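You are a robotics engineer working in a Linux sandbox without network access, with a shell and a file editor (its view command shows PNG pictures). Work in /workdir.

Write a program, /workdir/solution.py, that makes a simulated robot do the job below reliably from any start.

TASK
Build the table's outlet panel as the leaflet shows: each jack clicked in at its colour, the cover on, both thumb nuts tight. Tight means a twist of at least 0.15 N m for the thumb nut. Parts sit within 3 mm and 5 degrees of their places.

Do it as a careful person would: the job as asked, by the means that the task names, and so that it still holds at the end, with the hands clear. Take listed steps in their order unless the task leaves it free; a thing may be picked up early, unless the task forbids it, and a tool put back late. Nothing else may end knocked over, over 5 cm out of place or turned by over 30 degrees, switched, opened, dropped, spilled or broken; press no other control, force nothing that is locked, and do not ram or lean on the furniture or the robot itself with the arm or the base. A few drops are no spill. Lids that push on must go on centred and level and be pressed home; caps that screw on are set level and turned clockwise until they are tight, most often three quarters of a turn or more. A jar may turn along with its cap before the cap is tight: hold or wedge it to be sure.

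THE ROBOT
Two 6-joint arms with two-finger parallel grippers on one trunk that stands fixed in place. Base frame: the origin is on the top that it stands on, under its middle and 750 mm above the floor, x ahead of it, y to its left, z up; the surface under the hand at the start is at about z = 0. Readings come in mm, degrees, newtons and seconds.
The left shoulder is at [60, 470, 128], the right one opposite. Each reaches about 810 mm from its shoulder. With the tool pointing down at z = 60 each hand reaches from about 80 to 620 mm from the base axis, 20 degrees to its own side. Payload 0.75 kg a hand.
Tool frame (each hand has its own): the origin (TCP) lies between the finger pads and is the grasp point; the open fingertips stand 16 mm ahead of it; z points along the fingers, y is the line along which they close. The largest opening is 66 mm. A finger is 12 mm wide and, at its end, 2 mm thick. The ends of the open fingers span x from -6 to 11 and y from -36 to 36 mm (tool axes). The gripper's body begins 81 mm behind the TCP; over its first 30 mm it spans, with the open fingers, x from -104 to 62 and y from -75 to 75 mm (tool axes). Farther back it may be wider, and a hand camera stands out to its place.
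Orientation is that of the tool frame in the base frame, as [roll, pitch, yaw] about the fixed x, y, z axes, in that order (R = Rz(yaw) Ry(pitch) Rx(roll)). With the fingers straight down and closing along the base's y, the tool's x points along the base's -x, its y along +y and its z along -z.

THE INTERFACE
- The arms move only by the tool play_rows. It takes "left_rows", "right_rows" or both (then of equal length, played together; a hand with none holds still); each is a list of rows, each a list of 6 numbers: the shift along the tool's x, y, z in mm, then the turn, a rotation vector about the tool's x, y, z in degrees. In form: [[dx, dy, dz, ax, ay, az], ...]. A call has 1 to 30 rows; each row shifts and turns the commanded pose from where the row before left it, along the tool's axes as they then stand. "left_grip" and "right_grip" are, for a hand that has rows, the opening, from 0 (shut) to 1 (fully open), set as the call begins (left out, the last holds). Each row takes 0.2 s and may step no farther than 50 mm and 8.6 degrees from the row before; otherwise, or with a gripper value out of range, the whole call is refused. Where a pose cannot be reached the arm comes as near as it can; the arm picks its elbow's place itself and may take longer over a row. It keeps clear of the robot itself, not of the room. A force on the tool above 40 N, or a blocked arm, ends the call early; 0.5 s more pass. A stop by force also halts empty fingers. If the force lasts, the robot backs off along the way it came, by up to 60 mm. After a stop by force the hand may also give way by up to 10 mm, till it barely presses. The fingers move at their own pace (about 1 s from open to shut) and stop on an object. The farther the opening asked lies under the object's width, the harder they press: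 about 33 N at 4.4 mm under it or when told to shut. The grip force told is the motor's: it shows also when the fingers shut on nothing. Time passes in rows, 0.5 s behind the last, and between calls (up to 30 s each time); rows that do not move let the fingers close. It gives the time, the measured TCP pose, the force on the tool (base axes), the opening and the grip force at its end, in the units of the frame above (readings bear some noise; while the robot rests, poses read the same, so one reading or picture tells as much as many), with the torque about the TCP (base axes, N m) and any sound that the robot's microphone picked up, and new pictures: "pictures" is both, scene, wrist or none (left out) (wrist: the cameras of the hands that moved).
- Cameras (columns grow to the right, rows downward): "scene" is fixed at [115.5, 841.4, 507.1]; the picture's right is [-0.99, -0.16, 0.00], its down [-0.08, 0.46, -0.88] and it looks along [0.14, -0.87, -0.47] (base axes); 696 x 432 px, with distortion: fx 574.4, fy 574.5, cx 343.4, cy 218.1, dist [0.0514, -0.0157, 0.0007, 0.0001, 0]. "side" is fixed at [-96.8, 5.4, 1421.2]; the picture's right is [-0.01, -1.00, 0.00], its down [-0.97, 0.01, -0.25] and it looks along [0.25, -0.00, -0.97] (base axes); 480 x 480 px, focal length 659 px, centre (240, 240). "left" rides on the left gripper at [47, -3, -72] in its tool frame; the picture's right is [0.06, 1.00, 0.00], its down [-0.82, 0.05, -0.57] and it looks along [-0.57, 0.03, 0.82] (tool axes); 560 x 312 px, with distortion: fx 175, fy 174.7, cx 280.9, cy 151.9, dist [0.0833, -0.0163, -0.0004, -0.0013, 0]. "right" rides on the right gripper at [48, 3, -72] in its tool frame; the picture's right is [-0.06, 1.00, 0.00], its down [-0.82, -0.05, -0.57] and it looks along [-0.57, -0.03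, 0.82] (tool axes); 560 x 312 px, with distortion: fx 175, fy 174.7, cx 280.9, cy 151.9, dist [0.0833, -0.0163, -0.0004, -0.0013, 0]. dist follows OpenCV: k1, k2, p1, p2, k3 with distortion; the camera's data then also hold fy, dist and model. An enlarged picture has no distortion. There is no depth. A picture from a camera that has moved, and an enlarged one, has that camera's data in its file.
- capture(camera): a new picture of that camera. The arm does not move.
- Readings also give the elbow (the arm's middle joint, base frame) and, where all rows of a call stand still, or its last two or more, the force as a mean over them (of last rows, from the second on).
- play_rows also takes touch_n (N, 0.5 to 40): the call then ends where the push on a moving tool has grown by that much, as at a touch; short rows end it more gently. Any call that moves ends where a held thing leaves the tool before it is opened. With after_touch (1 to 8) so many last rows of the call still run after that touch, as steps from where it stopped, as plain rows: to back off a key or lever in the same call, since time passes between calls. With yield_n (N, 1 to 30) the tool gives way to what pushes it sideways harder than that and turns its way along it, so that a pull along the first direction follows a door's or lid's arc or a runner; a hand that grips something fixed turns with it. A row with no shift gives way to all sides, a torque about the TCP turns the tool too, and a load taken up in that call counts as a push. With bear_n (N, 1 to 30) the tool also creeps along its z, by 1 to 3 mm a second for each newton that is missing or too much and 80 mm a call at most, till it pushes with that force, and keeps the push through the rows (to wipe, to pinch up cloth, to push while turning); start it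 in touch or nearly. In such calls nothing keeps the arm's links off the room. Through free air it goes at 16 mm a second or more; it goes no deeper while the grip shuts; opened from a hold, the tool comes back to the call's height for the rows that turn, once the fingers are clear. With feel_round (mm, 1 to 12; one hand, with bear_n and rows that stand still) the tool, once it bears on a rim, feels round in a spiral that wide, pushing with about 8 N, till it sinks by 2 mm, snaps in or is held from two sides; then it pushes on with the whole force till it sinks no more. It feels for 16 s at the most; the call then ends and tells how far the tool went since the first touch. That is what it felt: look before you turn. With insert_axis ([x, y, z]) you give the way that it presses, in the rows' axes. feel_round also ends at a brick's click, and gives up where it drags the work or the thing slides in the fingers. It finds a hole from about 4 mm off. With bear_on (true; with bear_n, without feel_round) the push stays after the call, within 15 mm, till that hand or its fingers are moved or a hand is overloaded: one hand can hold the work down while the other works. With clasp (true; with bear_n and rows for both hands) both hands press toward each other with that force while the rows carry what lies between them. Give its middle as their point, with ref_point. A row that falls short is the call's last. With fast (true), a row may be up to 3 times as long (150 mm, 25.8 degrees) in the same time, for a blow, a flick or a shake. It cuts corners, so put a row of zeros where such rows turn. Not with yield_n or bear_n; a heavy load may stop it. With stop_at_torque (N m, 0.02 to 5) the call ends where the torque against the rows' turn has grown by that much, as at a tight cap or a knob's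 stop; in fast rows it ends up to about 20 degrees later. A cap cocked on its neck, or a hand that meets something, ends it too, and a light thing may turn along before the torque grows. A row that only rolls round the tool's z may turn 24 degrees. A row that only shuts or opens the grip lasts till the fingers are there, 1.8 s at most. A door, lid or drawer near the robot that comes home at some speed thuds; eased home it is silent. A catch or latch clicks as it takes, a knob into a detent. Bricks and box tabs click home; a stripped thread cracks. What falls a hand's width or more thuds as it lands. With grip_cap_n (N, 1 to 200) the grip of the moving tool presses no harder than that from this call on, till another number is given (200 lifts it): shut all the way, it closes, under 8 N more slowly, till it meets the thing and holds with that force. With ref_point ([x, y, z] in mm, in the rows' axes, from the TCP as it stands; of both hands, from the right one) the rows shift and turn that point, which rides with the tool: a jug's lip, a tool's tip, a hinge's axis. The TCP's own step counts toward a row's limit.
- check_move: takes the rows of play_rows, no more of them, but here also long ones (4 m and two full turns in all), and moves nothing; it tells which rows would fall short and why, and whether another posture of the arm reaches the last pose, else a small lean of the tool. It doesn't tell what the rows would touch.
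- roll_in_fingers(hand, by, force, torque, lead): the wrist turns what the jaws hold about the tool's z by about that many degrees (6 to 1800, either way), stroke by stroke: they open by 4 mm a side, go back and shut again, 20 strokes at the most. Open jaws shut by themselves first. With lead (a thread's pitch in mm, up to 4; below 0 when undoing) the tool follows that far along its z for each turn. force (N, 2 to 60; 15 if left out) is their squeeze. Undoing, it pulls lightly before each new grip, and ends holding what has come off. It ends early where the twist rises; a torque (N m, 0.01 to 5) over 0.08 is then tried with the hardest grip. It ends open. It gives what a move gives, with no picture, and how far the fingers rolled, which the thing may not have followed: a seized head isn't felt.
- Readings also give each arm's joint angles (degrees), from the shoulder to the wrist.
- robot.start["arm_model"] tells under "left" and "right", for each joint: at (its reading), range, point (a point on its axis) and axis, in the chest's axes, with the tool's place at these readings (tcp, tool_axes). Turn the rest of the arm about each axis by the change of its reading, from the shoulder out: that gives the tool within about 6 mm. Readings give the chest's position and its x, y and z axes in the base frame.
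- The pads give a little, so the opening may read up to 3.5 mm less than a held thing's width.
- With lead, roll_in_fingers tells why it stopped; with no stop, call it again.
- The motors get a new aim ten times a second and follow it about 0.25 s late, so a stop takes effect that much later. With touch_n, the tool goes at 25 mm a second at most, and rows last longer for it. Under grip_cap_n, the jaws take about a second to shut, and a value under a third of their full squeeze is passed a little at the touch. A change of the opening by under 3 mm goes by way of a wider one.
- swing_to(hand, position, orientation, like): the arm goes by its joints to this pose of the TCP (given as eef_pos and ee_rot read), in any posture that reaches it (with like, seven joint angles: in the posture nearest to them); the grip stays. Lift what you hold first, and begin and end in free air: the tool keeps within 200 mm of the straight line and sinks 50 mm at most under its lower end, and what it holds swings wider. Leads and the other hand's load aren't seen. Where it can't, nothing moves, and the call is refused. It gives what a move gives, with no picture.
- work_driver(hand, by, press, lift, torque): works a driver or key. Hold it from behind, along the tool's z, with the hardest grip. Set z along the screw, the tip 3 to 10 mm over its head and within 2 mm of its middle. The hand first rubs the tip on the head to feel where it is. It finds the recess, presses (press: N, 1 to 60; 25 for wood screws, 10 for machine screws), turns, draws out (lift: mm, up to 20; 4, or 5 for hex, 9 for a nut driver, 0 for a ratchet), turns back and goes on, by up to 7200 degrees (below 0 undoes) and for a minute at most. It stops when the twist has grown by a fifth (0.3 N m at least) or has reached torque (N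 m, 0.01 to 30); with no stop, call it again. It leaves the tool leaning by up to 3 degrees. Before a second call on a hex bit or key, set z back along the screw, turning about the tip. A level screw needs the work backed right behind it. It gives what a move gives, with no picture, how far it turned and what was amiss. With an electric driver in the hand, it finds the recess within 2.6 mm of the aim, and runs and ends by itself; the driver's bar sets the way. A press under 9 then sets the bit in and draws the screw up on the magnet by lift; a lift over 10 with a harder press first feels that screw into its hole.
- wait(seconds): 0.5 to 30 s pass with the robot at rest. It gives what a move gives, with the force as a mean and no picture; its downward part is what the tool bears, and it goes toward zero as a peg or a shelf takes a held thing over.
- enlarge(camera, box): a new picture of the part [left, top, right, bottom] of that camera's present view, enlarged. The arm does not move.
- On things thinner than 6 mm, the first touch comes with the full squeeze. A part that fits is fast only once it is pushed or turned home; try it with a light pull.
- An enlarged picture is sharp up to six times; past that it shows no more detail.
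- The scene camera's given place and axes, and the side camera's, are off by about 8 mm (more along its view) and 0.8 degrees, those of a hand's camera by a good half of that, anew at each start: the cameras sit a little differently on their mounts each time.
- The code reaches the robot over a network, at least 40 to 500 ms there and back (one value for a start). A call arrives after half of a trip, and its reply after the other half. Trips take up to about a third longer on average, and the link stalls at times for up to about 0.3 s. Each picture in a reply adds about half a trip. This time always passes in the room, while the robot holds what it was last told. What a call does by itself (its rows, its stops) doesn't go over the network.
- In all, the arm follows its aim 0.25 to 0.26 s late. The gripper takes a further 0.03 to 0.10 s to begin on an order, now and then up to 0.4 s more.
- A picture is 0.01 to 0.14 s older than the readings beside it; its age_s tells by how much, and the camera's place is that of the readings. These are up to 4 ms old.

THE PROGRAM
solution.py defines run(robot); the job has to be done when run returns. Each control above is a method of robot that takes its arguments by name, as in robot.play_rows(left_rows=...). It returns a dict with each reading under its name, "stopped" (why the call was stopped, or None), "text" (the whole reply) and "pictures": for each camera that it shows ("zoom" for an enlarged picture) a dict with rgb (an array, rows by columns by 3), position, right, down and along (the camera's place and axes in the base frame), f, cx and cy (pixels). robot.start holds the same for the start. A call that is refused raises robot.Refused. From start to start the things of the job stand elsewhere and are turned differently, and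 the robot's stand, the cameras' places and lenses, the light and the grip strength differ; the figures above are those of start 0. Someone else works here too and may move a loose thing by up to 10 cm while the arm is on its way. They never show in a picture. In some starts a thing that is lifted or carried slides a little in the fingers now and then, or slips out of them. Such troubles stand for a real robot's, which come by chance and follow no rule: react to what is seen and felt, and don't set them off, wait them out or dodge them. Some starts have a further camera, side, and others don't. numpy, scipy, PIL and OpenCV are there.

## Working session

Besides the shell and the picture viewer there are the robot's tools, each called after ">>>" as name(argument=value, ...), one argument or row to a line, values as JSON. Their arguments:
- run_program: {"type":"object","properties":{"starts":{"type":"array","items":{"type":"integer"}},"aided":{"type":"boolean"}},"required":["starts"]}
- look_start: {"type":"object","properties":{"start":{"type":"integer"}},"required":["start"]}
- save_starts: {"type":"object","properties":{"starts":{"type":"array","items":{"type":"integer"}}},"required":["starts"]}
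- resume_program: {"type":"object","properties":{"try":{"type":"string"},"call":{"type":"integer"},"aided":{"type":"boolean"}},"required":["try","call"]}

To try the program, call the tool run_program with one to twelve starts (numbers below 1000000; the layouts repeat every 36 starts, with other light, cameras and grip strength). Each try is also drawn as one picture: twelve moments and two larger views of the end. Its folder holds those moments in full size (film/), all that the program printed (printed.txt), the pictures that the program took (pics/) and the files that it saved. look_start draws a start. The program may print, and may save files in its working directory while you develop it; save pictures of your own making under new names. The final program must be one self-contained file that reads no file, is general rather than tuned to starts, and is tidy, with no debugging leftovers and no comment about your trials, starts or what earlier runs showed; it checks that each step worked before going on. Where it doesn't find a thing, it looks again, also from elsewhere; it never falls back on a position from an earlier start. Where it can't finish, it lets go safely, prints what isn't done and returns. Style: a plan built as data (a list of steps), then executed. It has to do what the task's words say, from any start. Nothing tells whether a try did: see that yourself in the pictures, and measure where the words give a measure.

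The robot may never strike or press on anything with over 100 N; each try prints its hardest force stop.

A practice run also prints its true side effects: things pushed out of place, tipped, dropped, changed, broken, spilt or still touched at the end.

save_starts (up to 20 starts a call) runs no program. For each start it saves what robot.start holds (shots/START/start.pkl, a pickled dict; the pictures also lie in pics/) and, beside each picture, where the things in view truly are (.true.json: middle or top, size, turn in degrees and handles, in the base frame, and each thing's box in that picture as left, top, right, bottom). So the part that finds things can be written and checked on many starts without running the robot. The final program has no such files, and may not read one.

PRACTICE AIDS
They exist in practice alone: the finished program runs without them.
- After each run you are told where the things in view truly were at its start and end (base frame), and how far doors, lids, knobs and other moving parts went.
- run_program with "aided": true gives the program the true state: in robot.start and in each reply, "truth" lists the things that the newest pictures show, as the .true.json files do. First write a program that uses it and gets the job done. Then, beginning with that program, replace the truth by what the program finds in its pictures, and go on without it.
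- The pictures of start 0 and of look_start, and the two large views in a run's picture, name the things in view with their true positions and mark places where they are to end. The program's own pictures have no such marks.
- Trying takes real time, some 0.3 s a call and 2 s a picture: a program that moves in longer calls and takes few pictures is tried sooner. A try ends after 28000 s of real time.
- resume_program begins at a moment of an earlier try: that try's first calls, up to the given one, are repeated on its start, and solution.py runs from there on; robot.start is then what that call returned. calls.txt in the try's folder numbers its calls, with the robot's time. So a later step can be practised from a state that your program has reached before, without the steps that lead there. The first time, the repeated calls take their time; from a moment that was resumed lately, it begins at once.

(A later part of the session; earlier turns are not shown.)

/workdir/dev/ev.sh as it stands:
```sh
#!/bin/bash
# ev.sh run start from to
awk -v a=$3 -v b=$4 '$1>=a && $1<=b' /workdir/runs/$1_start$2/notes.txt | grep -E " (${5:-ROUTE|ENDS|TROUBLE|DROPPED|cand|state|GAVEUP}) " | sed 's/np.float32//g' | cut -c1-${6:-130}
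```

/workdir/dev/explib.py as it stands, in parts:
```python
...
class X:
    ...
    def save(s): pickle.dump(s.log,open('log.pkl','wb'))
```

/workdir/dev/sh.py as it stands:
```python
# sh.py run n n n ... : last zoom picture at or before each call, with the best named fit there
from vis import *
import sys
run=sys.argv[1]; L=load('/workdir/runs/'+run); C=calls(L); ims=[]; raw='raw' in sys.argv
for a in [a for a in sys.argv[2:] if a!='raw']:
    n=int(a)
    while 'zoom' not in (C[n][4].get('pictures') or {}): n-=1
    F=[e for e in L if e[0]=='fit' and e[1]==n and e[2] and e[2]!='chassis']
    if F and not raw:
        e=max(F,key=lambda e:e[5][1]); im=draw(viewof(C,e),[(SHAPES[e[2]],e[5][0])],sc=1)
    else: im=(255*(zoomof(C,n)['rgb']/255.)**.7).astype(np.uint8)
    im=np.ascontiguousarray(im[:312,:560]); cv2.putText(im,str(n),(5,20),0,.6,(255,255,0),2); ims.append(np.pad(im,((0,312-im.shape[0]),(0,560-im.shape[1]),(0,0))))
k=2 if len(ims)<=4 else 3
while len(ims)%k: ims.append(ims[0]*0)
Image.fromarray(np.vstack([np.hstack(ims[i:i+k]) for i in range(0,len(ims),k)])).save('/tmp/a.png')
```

```bash
cd /workdir; cat src/g_find.py src/h_plan.py
```

```text
# ---------------------------------------------------------------- finding the parts

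LEVEL, SPAN = 25.0, 175


class Thing:
    def __init__(self, name, T, score=0.0):
        self.name, self.shape, self.T, self.score = name, SHAPES[name], T, score
        self.fitted = self.askew = self.ends_known = False

    @property
    def middle(self):
        return apply(self.T, (0, 0, self.shape.size[2] / 2))

    @property
    def upright(self):
        return lean_of(self.T) < 30

    @property
    def overturned(self):
        return lean_of(self.T) > 135

    def near(self, other):
        return norm(self.middle - other.middle) < (norm(self.shape.size) + norm(other.shape.size)) / 2

    def rests_on(self, others):
        """Tells whether it neither floats above the table or the others, nor reaches far into them."""
        far, side = 5000.0, np.arange(-0.5, 0.5, 3 / norm(self.shape.size)) * norm(self.shape.size)
        grid, x, y = np.stack(np.meshgrid(side, side), -1).reshape(-1, 2), *self.middle[:2]
        under = Pinhole(pose((x, y, -far)), far, 0).cast([(self.shape, self.T)], grid)[0] - far
        from_above = Pinhole(pose((x, y, far), turn((180, 0, 0))), far, 0)
        ground = far - from_above.cast([(t.shape, t.T) for t in others], grid * (1, -1))[0]
        under, ground = under.reshape(len(side), -1), np.maximum(ground, 2.5).reshape(len(side), -1)
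        return (minimum_filter(under, 3) - ground).min() < 10 and (maximum_filter(under, 3) - ground).min() > -8

    def overlaps(self, other):
        if not self.near(other):
            return False
        for a, b in ((self, other), (other, self)):
            inside = abs(apply(inv(a.T), b.middle) - (0, 0, a.shape.size[2] / 2)) - a.shape.size / 2
            if inside.max() < b.shape.size.min() / 2 - 3:
                return True
        return False


def rests(name, lying):
    """The ways a part can rest: its pose under the middle of its upper face, and that face's size and height."""
    size = SHAPES[name].size
    if name == "cover":
        return [(pose((-167.85, 0, 0)), (38.8, 51, 23.3))]
    found = []
    for R in map(turn, [(0, 0, 0)] + lying * [(90, 0, 0), (0, 90, 0), (180, 0, 0)]):
        upper = abs(R @ size).round(1) - (0, 2.4 * (size[2] > 36 and R[2, 2] > 0.5), 0)
        found.append((pose((0, 0, upper[2] / 2) - R[:, 2] * size[2] / 2, R), tuple(upper)))
    return found


def tones(colours):
    """Brightness, and tint in two components."""
    r, g, b = np.moveaxis(log_colour(colours), -1, 0)
    return (r + g + b) / 3, (r - g) / 2 ** 0.5, (r + g - 2 * b) / 6 ** 0.5


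def likeness(seen, expected, brighter=0.0, slack=0.4, tinted=True):
    """From 0 to 1: how well two tones agree, given that light and sheen change brightness and pale the tint."""
    (light, a, b), (light0, a0, b0) = seen, expected
    scale = np.clip((a * a0 + b * b0) / (a0 ** 2 + b0 ** 2 + 1e-6), 0.5, 1.55)
    off = ((a - scale * a0) ** 2 + (b - scale * b0) ** 2) / (0.15 + 0.12 * scale * np.hypot(a0, b0)) ** 2
    return 1 / (1 + off * tinted + ((light - light0 - brighter) / slack) ** 2)


def colour_match(view, shape, T):
    """How well the part's upper side has the colours that it should."""
    box_ = view.pixels(apply(T, shape.corners.reshape(-1, 3)))
    lo, hi = np.maximum(box_.min(0), 0), np.minimum(box_.max(0), view.rgb.shape[1::-1])
    uv = np.stack(np.meshgrid(*np.linspace(lo, hi, 24).T), -1).reshape(-1, 2)
    depth, expected = view.cast([(shape, T)], uv)
    lit = (abs(expected[:, None] - shape.colour).max(2) < 0.1).any(1)
    keep = view.shows(uv) & np.isfinite(depth) & lit
    if keep.sum() < 8:
        return 0.0
    seen, expected = tones(view.colours(uv[keep])), tones(expected[keep])
    brighter = np.median(seen[0] - expected[0])
    hollow = expected[0] < tones(shape.main_colour)[0] - 0.45
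    match = likeness(seen, expected, brighter, tinted=~hollow | (shape.size[0] > 40)).mean() / (1 + (brighter / 0.7) ** 2)
    plain = keep.copy()
    plain[keep] = expected[0] == np.sort(expected[0])[keep.sum() // 2]
    light = seen[0][minimum_filter(plain.reshape(24, 24), 3).ravel()[keep]]
    blemish = np.percentile(abs(light - np.median(light)), 98) if T[2, 2] < 0.87 and len(light) > 30 else 0
    return match / (1 + (blemish / 0.6) ** 4)


def end_for_end(shape, T):
    """The pose with the part's top where its foot was."""
    return T @ pose((0, 0, shape.size[2]), turn((180, 0, 0)))


def bears_marks(shape):
    return bool(np.any(shape.lo[:, 2] > shape.size[2] - 0.1))


def unevenness(view, shape, T):
    """How much the colour varies where the part's top is taken to be."""
    grid = np.stack(np.meshgrid(*[np.linspace(-side, side, 25) for side in (0.33, 0.3) * shape.size[:2]], 1), -1).reshape(-1, 3)
    seen = log_colour(view.colours(view.pixels(apply(T, grid * (1, 1, shape.size[2])))))
    return (seen - grid @ np.linalg.lstsq(grid, seen, rcond=None)[0]).std()


def outlines(view, sizes):
    """For each size of upper face: how well a rectangle's edges show at each place, and at which turn."""
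    eye, centre = view.camera[:3, 3], view.on_plane(view.centre, LEVEL)
    pixel = norm(centre - eye) / 200
    grid = (np.arange(2 * SPAN + 1) - SPAN) * pixel
    plan = centre + np.stack(np.broadcast_arrays(grid[None], grid[:, None], 0), -1)
    uv = view.pixels(plan)
    colours, shown = view.colours(uv), cv2.erode(np.float32(view.shows(uv)), np.ones((3, 3)))
    image = cv2.GaussianBlur(log_colour(colours), (0, 0), 0.5)
    best = {size: np.zeros((2,) + shown.shape, np.float32) for size in sizes}
    for yaw in range(0, 180, 10):
        M = cv2.getRotationMatrix2D((SPAN, SPAN), yaw, 1)
        turned, seen, edges = cv2.warpAffine(image, M, shown.shape), cv2.warpAffine(shown, M, shown.shape), []
        for across in (np.outer(np.ones(5), (-0.1, 0, 0.1)), np.outer((-0.1, 0, 0.1), np.ones(5))):
            edge = cv2.sqrt(cv2.transform(cv2.filter2D(turned, -1, across) ** 2, np.ones((1, 3)))) * seen
            edges.append(edge / (edge + 0.06))
        edges = [np.maximum(edges[axis] - 0.3 * edges[1 - axis], 0) for axis in (0, 1)]
        for size in sizes:
            half = np.array(size[:2]) / 2 / pixel * (eye[2] - LEVEL) / (eye[2] - size[2] - 2.5)
            sides = []
            for axis in (0, 1):
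                along = cv2.blur(edges[axis], (1, max(int(2 * half[1 - axis]) - 4, 1) | 1)[::1 - 2 * axis])
                sides += [np.roll(along, sign * round(half[axis]), 1 - axis) for sign in (-1, 1)]
            score = sum(sides) / 6 + np.minimum(np.minimum(*sides[:2]), np.minimum(*sides[2:])) / 3
            score = cv2.warpAffine(score, M, shown.shape, flags=cv2.WARP_INVERSE_MAP | cv2.INTER_LINEAR)
            np.copyto(best[size][1], yaw, where=score > best[size][0])
            np.maximum(score, best[size][0], out=best[size][0])
    return plan, pixel, tones(colours), best


def guesses(view, lying, levels=(0,)):
    """(score, name, rest, place, view) where the view may show a part; lying tells for each name if it may lie."""
    ways = [(name, raised(rest, level), (*size[:2], size[2] + level))
            for name in lying for rest, size in rests(name, lying[name]) for level in levels]
    plan, pixel, colours, best = outlines(view, {size for _, _, size in ways})
    eye, found = view.camera[:3, 3], []
    alike = {name: np.float32(likeness(colours, tones(SHAPES[name].main_colour), slack=0.6)) for name in lying}
    for name, rest, size in ways:
        score, yaws = best[size]
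        score = score * cv2.blur(alike[name], (int(min(size[:2]) / pixel) | 1,) * 2) ** 0.7
        peaks = np.argwhere((score == cv2.dilate(score, np.ones((7, 7)))) & (score > 0.1))
        for row, column in peaks[np.argsort(-score[tuple(peaks.T)])][:8]:
            x, y, _ = eye + (plan[row, column] - eye) * (eye[2] - size[2] - 2.5) / (eye[2] - LEVEL)
            found.append((score[row, column], name, rest, flat(x, y, 2.5, yaws[row, column]), view))
    return found


def examine(view, name, T, shift, angle, others=(), searches=2, colour_weight=0.5, lean=0.5):
    """A resting part fitted to the view, with a score for its edges and colours."""
    shape = SHAPES[name]
    pivot, rise = np.array([0, 0, shape.size[2] / 2]), min(shift, 2.5) + 0.4 * (lean - 0.5)
    leans = [lean, lean]
    if name == "cover":
        pivot[0] = np.clip(apply(inv(T), view.on_plane(view.centre, 24))[0], -STUD_X, STUD_X)
        leans[1] = max(0.5, lean / 3)
    if (name == "barrier" or "jack" in name) and T[2, 2] > 0.9 and lean < 1:
        others, leans = list(others) + [(HOLDER, T)], [1.5, 1.5]
    spread = spread_of((shift, shift, rise), (*leans, angle), pivot, (inv(T) @ levelled(T))[:3, :3])
    T, found, _ = fit(view, shape, T, spread, others, searches)
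    if lean > 1:
        colour_weight *= 0 if name in ("nut", "cover") else 0.5
    thing = Thing(name, T, found * colour_match(view, shape, T) ** colour_weight)
    thing.askew = lean > 1
    return thing


def best_views(views, thing):
    """The views that show the whole thing, the sharpest first."""
    corners = apply(thing.T, thing.shape.corners.reshape(-1, 3))
    shown = [(view.shows(view.pixels(corners)).mean(), view) for view in views]
    shown.sort(key=lambda pair: norm(pair[1].camera[:3, 3] - thing.middle) / (pair[0] + 0.01))
    return [view for share, view in shown if share > (0.3 if thing.name == "cover" else 0.7)]


def confirm(views, view, name, T, around=lambda view: (), lean=0.5):
    """The part fitted to a view, scored by that view and by the best of the others; around gives what may hide it."""
    thing = examine(view, name, T, 3, 5, around(view), 2 + (lean > 1), lean=lean)
    for other in [v for v in best_views(views, thing) if v is not view][:1 if thing.score > 0.4 else 0]:
        again = examine(other, name, thing.T, 2, 2, around(other), lean=min(lean, 3))
        worse, thing = sorted((thing, again), key=lambda t: t.score)
        thing.score += 0.3 * (worse.score - thing.score)
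    return thing


def find_parts(views, wanted, allowed):
    """The likely parts on the table in the views, best first; wanted is {name: (how many, may be lying)}."""
    lying = {name: may_lie for name, (_, may_lie) in wanted.items()}
    pool = sorted((guess for view in views for guess in guesses(view, lying)), key=lambda guess: -guess[0])
    found = []
    for name, (count, may_lie) in wanted.items():
        shape, options = SHAPES[name], []
        sure = [t for t in found if t.score > 0.7]
        for score, _, rest, place, view in (guess for guess in pool if guess[1] == name):
            rough = Thing(name, place @ rest)
            if len(options) < (360 if may_lie else 180) and allowed(rough) and not any(t.overlaps(rough) for t in sure):
                top = rough.middle * (1, 1, 2)
                as_foot = (view.on_plane(view.pixels(top), 0) - top) * (1, 1, 0)
                for shift, yaw in product([0 * as_foot] + [as_foot] * int(norm(as_foot) > 6), (0, 90, 180, 270)):
                    T = pose(shift) @ place @ flat(0, 0, 0, yaw) @ rest
                    options.append((Thing(name, T, score * colour_match(view, shape, T) ** 2), view))
        tried, good = [], 0
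        for rough, view in sorted(options, key=lambda option: -option[0].score):
            there = [t for t in tried if t.overlaps(rough) and (t.upright, t.overturned) == (rough.upright, rough.overturned)]
            if len(there) >= (1 if any(t.score > 0.78 for t in there) else 3):
                continue
            if len(tried) >= 4 * count + 6 + 6 * may_lie or (good >= count and not any(t.overlaps(rough) for t in tried)):
                continue
            tried.append(confirm(views, view, name, rough.T))
            good += tried[-1].score > 0.78 and not there
        found += [thing for thing in tried if allowed(thing)]
    chosen = []
    for thing in sorted(found, key=lambda t: -t.score - 0.05 * t.upright):
        if thing.score > 0.35 and not any(thing.overlaps(t) for t in chosen):
            chosen.append(thing)
    return chosen
# ---------------------------------------------------------------- choosing grasps

# tip: how high the fingertips hold the part for fitting it; across: the axes along which they may close then,
# with their costs; turns: the turns under which it is the same; slide: how it may shift and turn in the fingers.
# clear: the height above its seat at which it clears all else; play: how roomy the way in is; height: where above
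# its seat it is lined up; gates: the heights (aim, limit) that it must then sink to, one after the other.
Kind = namedtuple("Kind", "tip across turns slide clear play height gates")
MODULE = Kind(17, {1: 0}, (0, 180), (3, 0.3, 3, 0.4, 5, 0.4), 40, 1.0, 17, ((4, 7.5), (-2, 4)))
JACK = MODULE._replace(tip=21.5, across={1: 0, 0: 5}, clear=20, height=23, gates=((10, 13.5), (-2, 10)))
KINDS = dict.fromkeys(("mains", "fuse", "charger", "video", "blank"), MODULE) | {
    "white carrier": MODULE._replace(turns=(0,)), "black carrier": MODULE._replace(turns=(0,)),
    "barrier": MODULE._replace(across={0: 0, 1: 25}, clear=16),
    "end block": MODULE._replace(clear=48, height=51, gates=((37, 41), (28, 31.5), (7, 13))),
    "red jack": JACK, "yellow jack": JACK, "blue jack": JACK, "green jack": JACK,
    "cover": Kind(8, {1: 0}, (0, 180), (3, 0.3, 1, 0.3, 2, 0.4), 36, 1.0, 28, ((14, 17.5), (7, 10.5), (-3, 3.7))),
    "nut": Kind(3, {1: 0}, (0, 120, 240), (2.5, 0.3, 1, 0.2, 0.2, 0.2), 7, 1.5, 10, ((-1, 7),))}

TRAY_FLOOR, FAR_OFF = 5.0, 610.0
Grasp = namedtuple("Grasp", "arm hold width opening cost square", defaults=(True,))


def corners_of(shape, T):
    return apply(T, shape.corners.reshape(-1, 3))


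def boxes_of(thing):
    """(pose, low corner, high corner) of the box round a thing, or of each bar of the cover."""
    lo, hi = thing.shape.lo, thing.shape.hi
    return [(thing.T, *bar) for bar in zip(lo, hi)] if thing.name == "cover" else [(thing.T, lo.min(0), hi.max(0))]


class Room:
    """What stands on the table, as boxes, to keep the hands clear of."""
    AMPLE = 40.0

    def __init__(self, things, chassis, arms):
        boxes = [solid for thing in things for solid in boxes_of(thing)]
        boxes += [(chassis, (-187, -25.5, 0), (187, 25.5, BAY_TOP)), (chassis, (-187, -46, 0), (187, 46, BAY_FLOOR))]
        boxes += [(chassis, (x - 3, -3, 0), (x + 3, 3, STUD_TOP)) for x in (-STUD_X, STUD_X)]
        boxes += [(np.eye(4), (-45, -45, 0), (45, 45, 600)), (np.eye(4), (-58, -58, 0), (58, 58, 60))]
        self.middles = np.array([apply(T, np.add(lo, hi) / 2) for T, lo, hi in boxes])
        self.axes = np.array([T[:3, :3] for T, _, _ in boxes])
        self.halves = np.array([np.subtract(hi, lo) / 2 for _, lo, hi in boxes])
        self.spans = (abs(self.axes) @ self.halves[..., None])[..., 0] + self.AMPLE
        self.shoulders = [arm.kin.shoulder[:2] for arm in arms]
        self.leaflet = arms[0].leaflet

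    def gap(self, points):
        """How near these points come to anything, if that is less than ample."""
        near = np.all((self.middles - self.spans < points.max(0)) & (self.middles + self.spans > points.min(0)), 1)
        beyond = abs(self.axes[near].transpose(0, 2, 1) @ (points.T - self.middles[near, :, None])) - self.halves[near, :, None]
        gaps = [(norm(np.maximum(beyond, 0), 1) + np.minimum(beyond.max(1), 0)).min(initial=self.AMPLE),
                2 * points[:, 2].min() + 2]
        for at in self.shoulders:
            out = np.hypot(*(points[:, :2] - at).T)
            gaps += [np.maximum(out - 98, points[:, 2] - 20).min(), out.min() - 55]
        return min(gaps)

    def cost(self, tool, opening):
        """Grows as the hand comes near anything; infinite where it would touch."""
        points = hand_points(opening)
        world, body = apply(tool, points), points[:, 2] < -60
        gap = min(self.gap(world[~body]), self.gap(world[body]) - 4)
        return np.inf if gap < 0.5 else 60 / gap + max(self.leaflet.depth(tool), 0) / 1.5


def holding(heading, tilt, tip):
    """The tool's pose in a part's frame, with the fingertips' middle at tip."""
    R = down(heading, tilt)
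    return pose(tip - R @ (FINGER_X, 0, FINGER_TIP), R)


def posture(arm, T):
    """The cost of working at this tool pose and coming down on it."""
    low, high = arm.joints_for(T), arm.joints_for(raised(T, min(max(122 - T[2, 3], 52), 85)))
    if not (arm.reaches(low) and arm.reaches(high) and abs(low[5] - high[5]) < 90 and low[4] > 20):
        return np.inf
    return max(0, 58 - low[2]) / 2 + max(0, abs(low[5]) - 150) / 2


def underside(shape, T):
    """In the part's frame: the middle of the side that it rests on at T, with z pointing up from there."""
    up = np.sign(T[2, :3]) * (np.arange(3) == abs(T[2, :3]).argmax())
    level = np.eye(3)[np.flatnonzero(up == 0)[0]]
    return pose((0, 0, shape.size[2] / 2) - up * shape.size / 2, np.c_[level, np.cross(up, level), up])


def squared(shape, T):
    """The nearest pose in which the part rests flat on the table or a tray."""
    foot = T @ underside(shape, T)
    return flat(*foot[:2, 3], np.clip(foot[2, 3], 0, TRAY_FLOOR), yaw_of(foot)) @ inv(underside(shape, T))


def grasps(arms, thing, T, room, fitting):
    """The ways to take the thing at T, best first: for fitting it, or else for moving or tipping it."""
    size, kind, found = thing.shape.size, KINDS[thing.name], []
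    frame, axes, tilts, headings = np.eye(4), kind.across, range(-35, 36, 5), (0, 180)
    if not fitting:
        frame = underside(thing.shape, T)
        size, axes = abs(frame[:3, :3].T @ size), {0: 0, 1: 0}
        tilts = (0, 10, -10, 20, -20, 30, -30, 40, -40, 45, -45, 50, -50)
    if thing.name == "nut" and fitting:
        tilts, headings = (0,), range(0, 360, 30)
    for axis, heading, tilt in product(axes, headings, tilts):
        if size[axis] > FULL_OPENING - 10:
            continue
        height = kind.tip if lean_of(T) < 30 and abs(tilt) < 40 else max(size[2] / 2 - 3, 1.5)
        hold = frame @ holding(heading + 90 * (axis == 0), tilt, (0, 0, height + 5 * abs(np.sin(np.radians(tilt)))))
        if thing.name == "nut" and fitting:
            hold = hold @ pose((FINGER_X, 0, 0))
        by_its_ends = abs(hold[2, 1]) > 0.7
        price = {size[axis] + play: room.cost(T @ hold, size[axis] + play) + extra + 40 * by_its_ends
                 for play, extra in ((14, 0), (7, 6))}
        opening = min(price, key=price.get)
        for arm in arms if np.isfinite(price[opening]) else ():
            cost = posture(arm, T @ hold) + price[opening] + (tilt ** 2 / 12 if fitting else abs(tilt) / 3) + axes[axis]
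            if np.isfinite(cost):
                found.append(Grasp(arm, hold, size[axis], opening, cost))
    return sorted(found, key=lambda g: g.cost)


def skew_grasps(arms, thing, room):
    """Ways to take a thing across its corners that stands too near an arm's foot, or too far off, to be taken square."""
    arm, found = min(arms, key=lambda a: a.bearing(thing.middle)[1]), []
    frame = flat(*thing.middle[:2], 0, arm.bearing(thing.middle)[0])
    corners = apply(inv(frame), corners_of(thing.shape, thing.T))
    (outer, _, top), width = corners.max(0), np.ptp(corners[:, 1])
    tilts = (20, 30) if arm.cramped(thing.T) else (-30, -40, -50, -60) if arm.bearing(thing.middle)[1] > FAR_OFF else ()
    for tilt, share, play in product(tilts, (0, 0.25, 0.5), (8, 4)):
        T = frame @ holding(0, tilt, (np.sign(tilt) * share * outer, 0, 0.6 * top))
        opening = min(width + play, FULL_OPENING)
        cost = posture(arm, T) + room.cost(T, opening) + 40 * share - play
        found += [Grasp(arm, inv(thing.T) @ T, width, opening, cost, False)] * bool(np.isfinite(cost))
    return sorted(found, key=lambda g: g.cost)


def best_route(choices, goals, room, permits=lambda grasp: True):
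    """The cheapest (cost, grasp, goal) that takes a thing to one of the goals."""
    best = (np.inf, None, None)
    for grasp in choices:
        for goal in goals if grasp.cost < best[0] else ():
            cost = grasp.cost + posture(grasp.arm, goal @ grasp.hold)
            if cost < best[0]:
                cost += room.cost(goal @ grasp.hold, grasp.width + 7)
                best = (cost, grasp, goal) if cost < best[0] and permits(grasp) else best
    return best
```

```bash
cd /workdir; dev/ev.sh 035 32 330 560 '' 170 | head -150; cat dev/ds.py dev/t118.py; ls runs/035_start32
```

```text
333 465 ROUTE nut right -26 24.1 7 False [210.   0.] lean 26 0 
356 512 cand nut [209.7  -1.9   9.7] 0.93 0.93 0
356 512 ROUTE nut right 0 24.1 5 True [392.8 -58.8] lean 0 0 
375 544 TROUBLE the right arm was stopped: stopped in row 1 (right hand): the held thing left the tool; the commanded pose is now the measured one
391 572 cand nut [240.2   5.2  10.3] 0.39 0.31 0
400 589 cand nut [240.   4.  10.] 0.41 0.24 0
408 605 ROUTE nut right -22 24.1 4 False [210.   0.] lean 148 180 
435 672 cand nut [210.6   0.7  10.1] 0.63 0.43 0
444 688 cand nut [210.6   0.7  10.1] 0.63 0.51 180
450 703 ROUTE nut left 0 24.1 2 False [210.   0.] lean 180 180 
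455 736 TROUBLE the nut is not where it was expected
474 770 cand nut [210.8   0.9  10.2] 0.63 0.49 180
483 786 cand nut [210.8   0.9  10.2] 0.63 0.52 180
491 803 ROUTE nut left 0 24.1 -3 False [210.   0.] lean 180 180 
496 834 TROUBLE the nut is not where it was expected
511 864 cand nut [210.6   0.9  10.1] 0.62 0.42 0
522 883 cand nut [210.6   0.9  10.1] 0.64 0.53 180
528 898 ROUTE nut left -10 24.1 -5 False [210.   0.] lean 180 180 
533 929 TROUBLE the nut is not where it was expected
539 940 GAVEUP 17 cap
from vis import *
import os
cv2.setNumThreads(1)
exec(open('/workdir/src/z_plan.py').read())
_src=open('/workdir/dev/logger.py').read(); exec(_src[_src.index('def restore'):])
def bench(run,tag='cal'):
    s=int(run.split('start')[1]); L=load('/workdir/runs/'+run); C=calls(L)
    class R:
        start=pickle.load(open('/workdir/shots/%d/start.pkl'%(s%36 if s%36<18 else 0),'rb'))
    b=Fitter(R); restore(b,'/workdir/runs/%s/state_%s.pkl'%(run,tag)); return b,L,C
def view_at(b,C,n):
    m=n
    while 'left_eef_pos' not in C[m][4]: m-=1
    arm=b.arms[C[n][3]['camera']=='right']; arm.read(C[m][4])
    v=View(zoomof(C,n),arm.tool@arm.mount,[(fingers(arm.opening),arm.tool)]); v.n=n; return v
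def wide_views(b,C,lo,hi):
    return [view_at(b,C,n) for n in C if lo<=n<=hi and C[n][2]=='enlarge' and tuple(C[n][3]['box'])==tuple(map(float,WIDE_BOX))]
def first_survey(run):
    b,L,C=bench(run); n=int([l for l in open('/workdir/runs/'+run+'/notes.txt') if ' cand ' in l][0].split()[0])
    V=wide_views(b,C,0,n); V=[v for v in V if norm(v.on_plane(v.centre,20)-v.camera[:3,3])>280]
    s=int(run.split('start')[1]); tr=truth(s); off=b.chassis.T[:3,3]-tr[0][1][:3,3]; off[2]=0
    return b,C,V,[(n,pose(off)@T,t) for n,T,t in tr[1:]]
RUNS=['020_start%d'%s for s in range(6)]+['021_start%d'%s for s in range(6,15)]
from ds import *
b,L,C=bench('032_start49','cal'); a=b.arms[0]
print(b.leaflet.__dict__,b.chassis.T[:3,3])
for tilt in (0,-20,-30,-40,-50,-60,-70):
    for hd,sg in((0,1),(180,-1)):
        r=max([r for r in range(300,820,5) if np.isfinite(posture(a,flat(60+r,470,0)@holding(hd,sg*tilt,np.array((0,0,18.)))))]+[0]); print(tilt,hd,r,end=' | ')
print()
b.leaflet.foot,b.leaflet.middle,b.leaflet.half_width=518,-161,290
b.clutter=lambda p:0.; b.permits=lambda g,T:True; b.things=[t for t in b.things if norm(t.T[:2,3]-(600,100))>170]
import time
for name in('mains','fuse','nut','red jack','end block'):
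  for at in((636,64),(660,50),(600,30),(655,250)):
    out=[]
    for yaw in (88,20,50):
        t=Thing(name,flat(*at,0,yaw)); b.things.append(t); t0=time.time()
        g,goal,last=b.route(t,[b.chassis.T@flat(-76.9,0,8,k) for k in(0,180)],0); b.things.pop()
        out.append(None if g is None else (g.arm.hand[0],round(lean_of(t.T@g.hold)-180),round(g.cost),g.square,round(lean_of(goal)),round(b.leaflet.depth(t.T@g.hold)),round(time.time()-t0,1)))
    print(name,at,round(a.bearing(at)[1]),out)
calls.txt
film
film.png
log.pkl
notes.txt
pics
printed.txt
solution.py
state_15.pkl
state_cal.pkl
```

```bash
cd /workdir; awk '$1>=400 && $1<=500' runs/035_start32/notes.txt | cut -c1-150; cd dev; python3 sh.py 035_start32 raw 449 452 455 444 407 2>&1 | tail -3; grep -n "nut" ../src/b_models.py; sed -n '/^def nut/,/^$/p' ../src/b_models.py; cat ../src/gg_fall.py
```

```text
400 589 cand nut [240.   4.  10.] 0.41 0.24 0
408 605 fallen nut [239.6   7.6  14.3] 1.18 0.98 0.68 148 True
408 605 ROUTE nut right -22 24.1 4 False [210.   0.] lean 148 180 
410 630 reloc nut 0.63 [ 0.6 -0.5 -3.3  1.1 -1.  -0.2]
412 634 reloc nut 0.65 [ 0.1 -1.2  0.6  0.4  0.5  0.2]
412 634 over [-0.8 -0.3 -1.9  0.4 -0.5  0.1]
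415 638 shut 23.6 24.1 [-0.7  2.1  0.8  0.  -0.  -0.1]
420 647   wide 0.65 0.66 [ 0.1 -0.8 -0.3 -0.  -0.   0. ]
420 647   hold 0.65 [-0.6 -0.1 -0.2 -0.   0.  -0. ]
421 650 set [-0.   0.9 -3.3 -0.1 -0.1 -0.1]
435 672 cand nut [210.6   0.7  10.1] 0.63 0.43 0
444 688 cand nut [210.6   0.7  10.1] 0.63 0.51 180
450 703 fallen nut [211.8   0.2  10.9] 1.34 1.25 0.75 176 True
450 703 ROUTE nut left 0 24.1 2 False [210.   0.] lean 180 180 
453 732 reloc nut 0.55 [ 1.6  0.8  0.   0.  -0.  -0. ]
455 736 reloc nut 0.29 [0.2 0.  0.7 0.  0.  0. ]
455 736 TROUBLE the nut is not where it was expected
465 752 panel ['0.86', '0.86'] [ 0.3  0.2 -0.5  0.1 -0.   0. ]
467 756 reloc nut 0.37 [-1.4 -0.4 -0.7 -0.  -0.  -0. ]
474 770 cand nut [210.8   0.9  10.2] 0.63 0.49 180
483 786 cand nut [210.8   0.9  10.2] 0.63 0.52 180
491 803 fallen nut [212.2   1.1  11.3] 1.34 1.24 0.75 176 True
491 803 ROUTE nut left 0 24.1 -3 False [210.   0.] lean 180 180 
496 834 reloc nut 0.41 [ 0.2  0.5  0.1  0.  -0.  -0. ]
496 834 TROUBLE the nut is not where it was expected
175:    "nut": Shape([box(14, 14, 0, 3.5, shade(BRASS, 0.8), disc=True), box(24.1, 24.1, 3.5, 14.5, BRASS, disc=True),
# ---------------------------------------------------------------- finding a part that has fallen

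SQUARE_TURNS = Rotation.create_group("O").as_matrix()
AXIS_TURNS = [Rotation.align_vectors([axis], [(0, 0, 1)])[0].as_matrix() for axis in product((-1, 0, 1), repeat=3) if any(axis)]
FALL_LEVELS = (0, 18, 40)
BLURS = (3.0, 2.0, 1.2)


class Prism:
    """A part's rough body about its middle: its corners, its sides, and the planes that meet at each side."""

    def __init__(self, name):
        count, self.size = 10 if name == "nut" else 4, SHAPES[name].size - (0, 0, 2 * (name == "nut"))
        angles = (np.arange(count) + 0.5) * 2 * np.pi / count
        ring = np.c_[np.cos(angles), np.sin(angles)] / np.cos(np.pi / count) ** (count == 4)
        self.corners = np.array([(x, y, z) for z in (-1, 1) for x, y in ring]) * self.size / 2
        walls = [(*(ring[k] + ring[k - 1]) / norm(ring[k] + ring[k - 1]) ** 2 * 2, 0) for k in range(count)]
        self.planes = np.array(walls + [(0, 0, -1), (0, 0, 1)]) / (self.size / 2)
        pairs = [((k - 1) % count, k) for k in range(count)]
        self.sides = np.array([(j + end * count, k + end * count) for end in (0, 1) for j, k in pairs]
                              + [(j, j + count) for j, _ in pairs])
        self.faces = np.array([(k, count + end) for end in (0, 1) for _, k in pairs] + pairs)


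def known_edges(view, known):
    """Where the view should show edges of the known things, as complex numbers at twice their normals' angles."""
    image = np.zeros(view.clear.shape + (2,), np.float32)
    for k, (shape, T) in enumerate(known):
        edges = Edges(view, shape, T, known[:k] + known[k + 1:], 1)
        for uv, (x, y) in zip(edges.uv, edges.normal) if edges.count else ():
            cv2.line(image, *(np.int32(np.round(uv + (s * y, -s * x))).tolist() for s in (-5, 5)), (x * x - y * y, 2 * x * y), 4)
    return image[..., 0] + 1j * image[..., 1]


class Evidence(Pinhole):
    """The edges in a view, and the lost part's colour there, as far as the known things do not account for them."""

    def __init__(self, view, shape, known):
        super().__init__(view.camera, view.f, view.centre)
        self.view, (height, width) = view, view.clear.shape
        grid = np.stack(np.meshgrid(np.arange(1, width, 3.0), np.arange(1, height, 3.0)), -1)
        coarse = (np.float32(a).reshape(*grid.shape[:2], -1) for a in view.cast(known, grid.reshape(-1, 2)))
        depth, expected = (cv2.resize(a, (width, height), interpolation=cv2.INTER_NEAREST) for a in coarse)
        seen, expected = tones(view.smooth * view.gain), np.array(tones(expected))
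        own = np.maximum(*(likeness(seen, tones(shade(shape.main_colour, light)), slack=0.35) for light in (1, 0.6)))
        explained = np.max([likeness(seen, np.roll(expected, shift, (1, 2)), -0.1, 0.45)
                            for shift in product((-2, 2), repeat=2)], 0)
        self.new = np.float32(own * (1.15 - explained)) * view.clear
        self.depth = np.minimum(maximum_filter(depth, 5), 1e4) * view.clear
        by_row, by_column = np.gradient(cv2.GaussianBlur(log_colour(view.smooth), (0, 0), 0.6), axis=(0, 1))
        edge = ((by_column + 1j * by_row) ** 2).sum(2)
        familiar = np.clip((edge * known_edges(view, known).conj()).real / (abs(edge) + 1e-9), 0, 1)
        edge = np.dstack([edge.real, edge.imag]) * (view.clear * (1 - 0.6 * familiar) / (abs(edge) + 0.003))[..., None]
        self.maps = {blur: np.float32(np.dstack([cv2.GaussianBlur(edge, (0, 0), blur) * (0.6 + 0.4 * blur),
                                                 cv2.GaussianBlur(self.new, (0, 0), blur), self.depth])) for blur in BLURS}

    def patch_at(self, points, radius):
        """How well the colour marks a round patch at each point; NaN where the view does not show the point."""
        radius *= self.f / norm(self.on_plane(self.centre, LEVEL) - self.camera[:3, 3])
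        clear = np.float32(self.view.clear)
        inner, outer = (cv2.GaussianBlur(self.new, (0, 0), k * radius) / (cv2.GaussianBlur(clear, (0, 0), k * radius) + 0.05)
                        for k in (0.5, 1.5))
        uv, depth = self.pixels(points), apply(inv(self.camera), points)[..., 2]
        shown = sample(self.depth, uv, cv2.INTER_NEAREST, cv2.BORDER_CONSTANT) > np.maximum(depth - 5, 0)
        return np.where(shown, sample(inner - 0.7 * outer, uv), np.nan)

    def score(self, prism, middles, turns, blur):
        """For the prism at many poses: how well its edges and colour agree with the view, and how much of it that shows."""
        corners = np.float32(apply(inv(self.camera), middles[:, None] + prism.corners @ turns.transpose(0, 2, 1)))
        corners[..., :2] = self.centre + self.f * corners[..., :2] / np.maximum(corners[..., 2:], 1)
        facing = (np.einsum("nji,nj->ni", turns, self.camera[:3, 3] - middles) @ prism.planes.T > 1)[:, prism.faces].sum(2)
        a, b, middle = corners[:, prism.sides[:, 0]], corners[:, prism.sides[:, 1]], corners.mean(1)[:, None, None, :2]
        points = a[:, :, None] + (b - a)[:, :, None] * np.float32([[0.15], [0.38], [0.62], [0.85]])
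        rings = (middle + k * (points[:, :, ::every, :2] - middle) for k, every in ((1, 1), (0.7, 3), (1.3, 3)))
        on, inside, outside = (sample(self.maps[blur], ring, border=cv2.BORDER_CONSTANT) for ring in rings)
        way, shown = (b - a)[..., 0] + 1j * (b - a)[..., 1], on[..., 3] > points[..., 2] - 4
        doubled = (way ** 2 / (abs(way) ** 2 + 1e-6))[..., None]
        edges = -((on[..., 0] * doubled.real + on[..., 1] * doubled.imag) * shown).mean(2)
        colour = (inside[..., 2] - 0.7 * outside[..., 2]).mean(2) * shown.mean(2)
        outline, inner = abs(way) * (facing == 1) + 1e-6, 0.6 * abs(way) * (facing == 2)
        return (((edges + colour) * outline + edges * inner).sum(1) / (outline + inner).sum(1),
                (outline * (on[..., 3] > 0).mean(2)).sum(1) / outline.sum(1))


def likely_places(evidence, name, allowed):
    """Where the views agree on a patch of the lost part's colour, or show a rectangle like one of its faces."""
    size, centres = SHAPES[name].size, np.array([e.on_plane(e.centre, LEVEL)[:2] for e in evidence])
    grid = np.stack(np.meshgrid(*(np.arange(lo - 200, hi + 200, 5) for lo, hi in zip(centres.min(0), centres.max(0))),
                                np.arange(size.min() / 2 + 2, 66, 8), indexing="ij"), -1)
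    seen = np.array([e.patch_at(grid, size.mean() / 2) for e in evidence])
    score = np.nansum(seen, 0) / (np.isfinite(seen).sum(0) + 0.5) - 0.0003 * grid[..., 2]
    peaks = (score == maximum_filter(score, (7, 7, 99))) & (score > 0.02)
    rectangles = sorted((g for e in evidence for g in guesses(e.view, {name: True}, FALL_LEVELS)), key=lambda g: -g[0])
    patches, places = grid[peaks][np.argsort(-score[peaks])], []
    for points, count in ((patches, 4), ((Thing(name, place @ rest).middle for _, _, rest, place, _ in rectangles), 9)):
        for point in points:
            if len(places) < count and allowed(point) and all(norm(point - p) > 0.4 * size.mean() for p in places):
                places.append(point)
    return places


def tumble(evidence, prism, near):
    """The (score, pose) near this point, turned any way, in which the prism agrees best with the views."""
    rng, evidence = np.random.default_rng(0), [e for e in evidence if e.view.shows(e.pixels(near[None]))[0]][:4] or evidence
    middles, turns = near + rng.normal(0, prism.size.mean() / 9, (4000, 3)) * (1, 1, 2), Rotation.random(4000, rng).as_matrix()
    for blur, keep, angle in zip(np.repeat(BLURS, 3), (200, 100, 60, 40, 25, 15, 10, 5, 1), (10, 9, 8, 6, 5, 4, 3, 2, 0)):
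        scores, shown = np.sum([e.score(prism, middles, turns, blur) for e in evidence], 0)
        scores = scores / (shown + 0.3) - np.maximum(-(turns[:, 2] @ prism.corners.T).min(1) - middles[:, 2] - 2, 0) / 20
        parents = np.resize(np.argsort(-scores)[:keep], 1000)
        noise = angle * rng.standard_normal((2, 1000, 3)) * rng.uniform(0.2, 1.2, (2, 1000, 1))
        noise[:, :keep] = 0
        middles = middles[parents] + noise[0] * (1, 1, 2) / 3
        turns = turns[parents] @ Rotation.from_rotvec(noise[1], degrees=True).as_matrix()
    return scores.max(), pose(middles[0], turns[0])


def as_it_lies(views, name, body, around):
    """The part that fills the prism at this pose, turned the way that shows its edges best."""
    shape = SHAPES[name]
    turns = AXIS_TURNS if name == "nut" else [R for R in SQUARE_TURNS if abs(abs(R @ shape.size) - shape.size).max() < 6]
    starts = [body @ pose(rotation=R) @ pose((0, 0, Prism(name).size[2] / 2 - shape.size[2])) for R in turns]
    thing = max((confirm(views, views[0], name, T, around, 10 if name == "nut" else 4) for T in starts), key=lambda t: t.score)
    if name == "nut":
        thing.T = thing.T @ flat(0, 0, 0, np.degrees(np.arctan2(-thing.T[2, 0], thing.T[2, 1])))
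    return thing


def fallen_covers(views, near, around):
    """The cover fitted to the views from many poses about this one, on the table or on the panel."""
    starts = [near @ step((0, aside, level, roll, 0, 0))
              for aside, level, roll in product(range(-60, 61, 15), (12, 36), (-28, 0, 28))]
    rough = [examine(views[0], "cover", T, 5, 3, around(views[0]), 3, lean=10) for T in starts]
    return [confirm(views, view, "cover", thing.T, around, 3) for thing in sorted(rough, key=lambda t: -t.score)[:5]
            for view in best_views(views, thing)[:1]]
```

```bash
cd /workdir; sed -n 440,460p runs/035_start32/calls.txt | cut -c1-160; cat dev/sh.py; cat src/z_plan.py
```

```text
440 681.1 s play_rows
441 684.5 s play_rows
442 684.8 s enlarge
443 688.5 s play_rows
444 688.8 s enlarge
445 698.8 s play_rows
446 699.0 s enlarge
447 701.0 s play_rows
448 701.2 s enlarge
449 703.3 s play_rows
450 703.6 s enlarge
451 728.2 s play_rows
452 732.4 s play_rows
453 732.7 s enlarge
454 735.7 s play_rows
455 736.0 s enlarge
456 737.4 s play_rows
457 739.4 s play_rows
458 741.6 s play_rows
459 742.6 s play_rows
460 743.5 s swing_to
# sh.py run n n n ... : last zoom picture at or before each call, with the best named fit there
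from vis import *
import sys
run=sys.argv[1]; L=load('/workdir/runs/'+run); C=calls(L); ims=[]; raw='raw' in sys.argv
for a in [a for a in sys.argv[2:] if a!='raw']:
    n=int(a)
    while 'zoom' not in (C[n][4].get('pictures') or {}): n-=1
    F=[e for e in L if e[0]=='fit' and e[1]==n and e[2] and e[2]!='chassis']
    if F and not raw:
        e=max(F,key=lambda e:e[5][1]); im=draw(viewof(C,e),[(SHAPES[e[2]],e[5][0])],sc=1)
    else: im=(255*(zoomof(C,n)['rgb']/255.)**.7).astype(np.uint8)
    im=np.ascontiguousarray(im[:312,:560]); cv2.putText(im,str(n),(5,20),0,.6,(255,255,0),2); ims.append(np.pad(im,((0,312-im.shape[0]),(0,560-im.shape[1]),(0,0))))
k=2 if len(ims)<=4 else 3
while len(ims)%k: ims.append(ims[0]*0)
Image.fromarray(np.vstack([np.hstack(ims[i:i+k]) for i in range(0,len(ims),k)])).save('/tmp/a.png')
# ---------------------------------------------------------------- the plan

Step = namedtuple("Step", "action part base seat")
PLAN = [
    Step(Fitter.insert, "barrier", "chassis", (0, 0, BAY_FLOOR)),
    Step(Fitter.insert, "mains", "chassis", (-124.4, 0, BAY_FLOOR)),
    Step(Fitter.insert, "mains", "chassis", (-76.9, 0, BAY_FLOOR)),
    Step(Fitter.insert, "fuse", "chassis", (-40.65, 0, BAY_FLOOR)),
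    Step(Fitter.insert, "charger", "chassis", (-15.65, 0, BAY_FLOOR)),
    Step(Fitter.insert, "video", "chassis", (15.65, 0, BAY_FLOOR)),
    Step(Fitter.insert, "blank", "chassis", (135.65, 0, BAY_FLOOR)),
    Step(Fitter.insert, "white carrier", "chassis", (51.9, 0, BAY_FLOOR)),
    Step(Fitter.insert, "black carrier", "chassis", (99.4, 0, BAY_FLOOR)),
    Step(Fitter.click_in, "red jack", "white carrier", (-PORT_X, PORT_Y, PORT_FLOOR)),
    Step(Fitter.click_in, "yellow jack", "white carrier", (PORT_X, PORT_Y, PORT_FLOOR)),
    Step(Fitter.click_in, "blue jack", "black carrier", (-PORT_X, PORT_Y, PORT_FLOOR)),
    Step(Fitter.click_in, "green jack", "black carrier", (PORT_X, PORT_Y, PORT_FLOOR)),
    Step(Fitter.thread_on, "end block", "chassis", (STUD_X, 0, BAY_FLOOR)),
    Step(Fitter.thread_on, "end block", "chassis", (-STUD_X, 0, BAY_FLOOR)),
    Step(Fitter.put_on, "cover", "chassis", (0, 0, COVER_FOOT)),
    Step(Fitter.screw_on, "nut", "chassis", (STUD_X, 0, COVER_TOP)),
    Step(Fitter.screw_on, "nut", "chassis", (-STUD_X, 0, COVER_TOP)),
]


def run(robot):
    fitter, left_to_do = Fitter(robot), list(PLAN)
    try:
        fitter.calibrate()
        fitter.find_all([step.part for step in PLAN])
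        while left_to_do:
            fitter.carry_out(*left_to_do[0])
            left_to_do.pop(0)
        print("The outlet panel is built.")
    except Exception as trouble:
        note("FAIL", traceback.format_exc()[-1500:])
        print(f"Stopped: {trouble}. Not fitted: {', '.join(step.part for step in left_to_do)}.")
    fitter.withdraw()
```

```bash
cd /workdir/dev; python3 sh.py 035_start32 raw 453 455 496 446; cp /tmp/a.png /tmp/b.png;  python3 sh.py 035_start32 453 455 496 412; python3 -c "
from PIL import Image; import numpy as np
Image.fromarray(np.vstack([np.array(Image.open('/tmp/b.png')),np.array(Image.open('/tmp/a.png'))])).save('/tmp/a.png')"; sed -n 168,182p ../src/b_models.py; sed -n '/def part_for/,$p' ../src/k_fit.py
```

```text
    "fuse": module(22.4, RED, (15, 15, shade(SLATE, 0.7), 0, 0, True)),
    "video": module(22.4, PURPLE, (6.3, 15.4, DARK)),
    "end block": Shape(block(29.8, 41.8, 32, BLACK) + [patch(9.2, 9.2, z, DARK, disc=True) for z in (-0.02, 32)]),
    "charger": module(22.4, BLACK, *[(13.5, 6.1, DARK, 0, y) for y in (-8.1, 8.1)],
                      *[(10.5, 2.2, GREY, 0, y) for y in (-8.1, 8.1)]),
    "barrier": Shape([box(4, 41.8, 0.4, 9.5, ORANGE), box(4, 41.8, 9.5, 31.2, ORANGE),
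                      box(4, 41.8, 31.2, 32, ORANGE, top=(2.4, 40.2, 0, 0))]),
    "nut": Shape([box(14, 14, 0, 3.5, shade(BRASS, 0.8), disc=True), box(24.1, 24.1, 3.5, 14.5, BRASS, disc=True),
                  *[patch(7.4, 7.4, z, (30, 25, 15), disc=True) for z in (-0.02, 14.5)]]),
    "red jack": jack(RED),
    "yellow jack": jack(YELLOW),
    "blue jack": jack(BLUE),
    "green jack": jack(GREEN),
    "blank": module(22.4, GREY),
}
    def part_for(self, name, place):
        """The part of that name that already sits at this place, or else a loose one, which may have to be looked for."""
        usable = [t for t in self.things if t.name == name and (not t.fitted or norm(t.T[:2, 3] - place[:2, 3]) < 10)]
        if not usable:
            usable = [Thing(name, place)]
            self.find_again(usable[0])
            self.things += usable
        return max(usable, key=lambda thing: thing.fitted)

    def recover(self, thing):
        """Frees the hand after a trouble, and finds the panel and the thing again."""
        self.free_hand()
        self.find_panel()
        if thing and (not thing.fitted or thing.name == "nut"):
            view = self.look_at(thing.middle, 200, slant=15) if thing.fitted or self.tries % 3 else None
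            if not (view and self.relocate(view, thing, 4, 4, 0.45 if thing.fitted else 0.6 - 0.02 * self.tries)):
                self.find_again(thing)

    def screw_on(self, thing, base, seat):
        if self.spare_reach(base.T @ seat) < 4:
            self.draw_near(base, seat)
        if not thing.fitted:
            self.start_nut(thing, base, seat)
        self.tighten(thing, base, seat)

    def carry_out(self, action, part, base, seat):
        base, thing = next(thing for thing in [self.chassis] + self.things if thing.name == base), None
        for self.tries in range(9):
            try:
                if self.tries:
                    self.recover(thing)
                thing = self.part_for(part, base.T @ flat(*seat))
                return action(self, thing, base, flat(*seat))
            except (Trouble, self.robot.Refused) as trouble:
                print(f"Trouble: {trouble}.")
                note("TROUBLE", trouble)
        raise Trouble(f"the {part} could not be fitted")

    def withdraw(self):
        """Lets go of anything still held, and takes both hands well clear."""
        for action in [self.free_hand] * (self.busy is not None) + [arm.park for arm in self.arms]:
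            for _ in range(2):
                try:
                    action()
                    break
                except (Trouble, self.robot.Refused) as trouble:
                    print(f"Trouble: {trouble}.")
```

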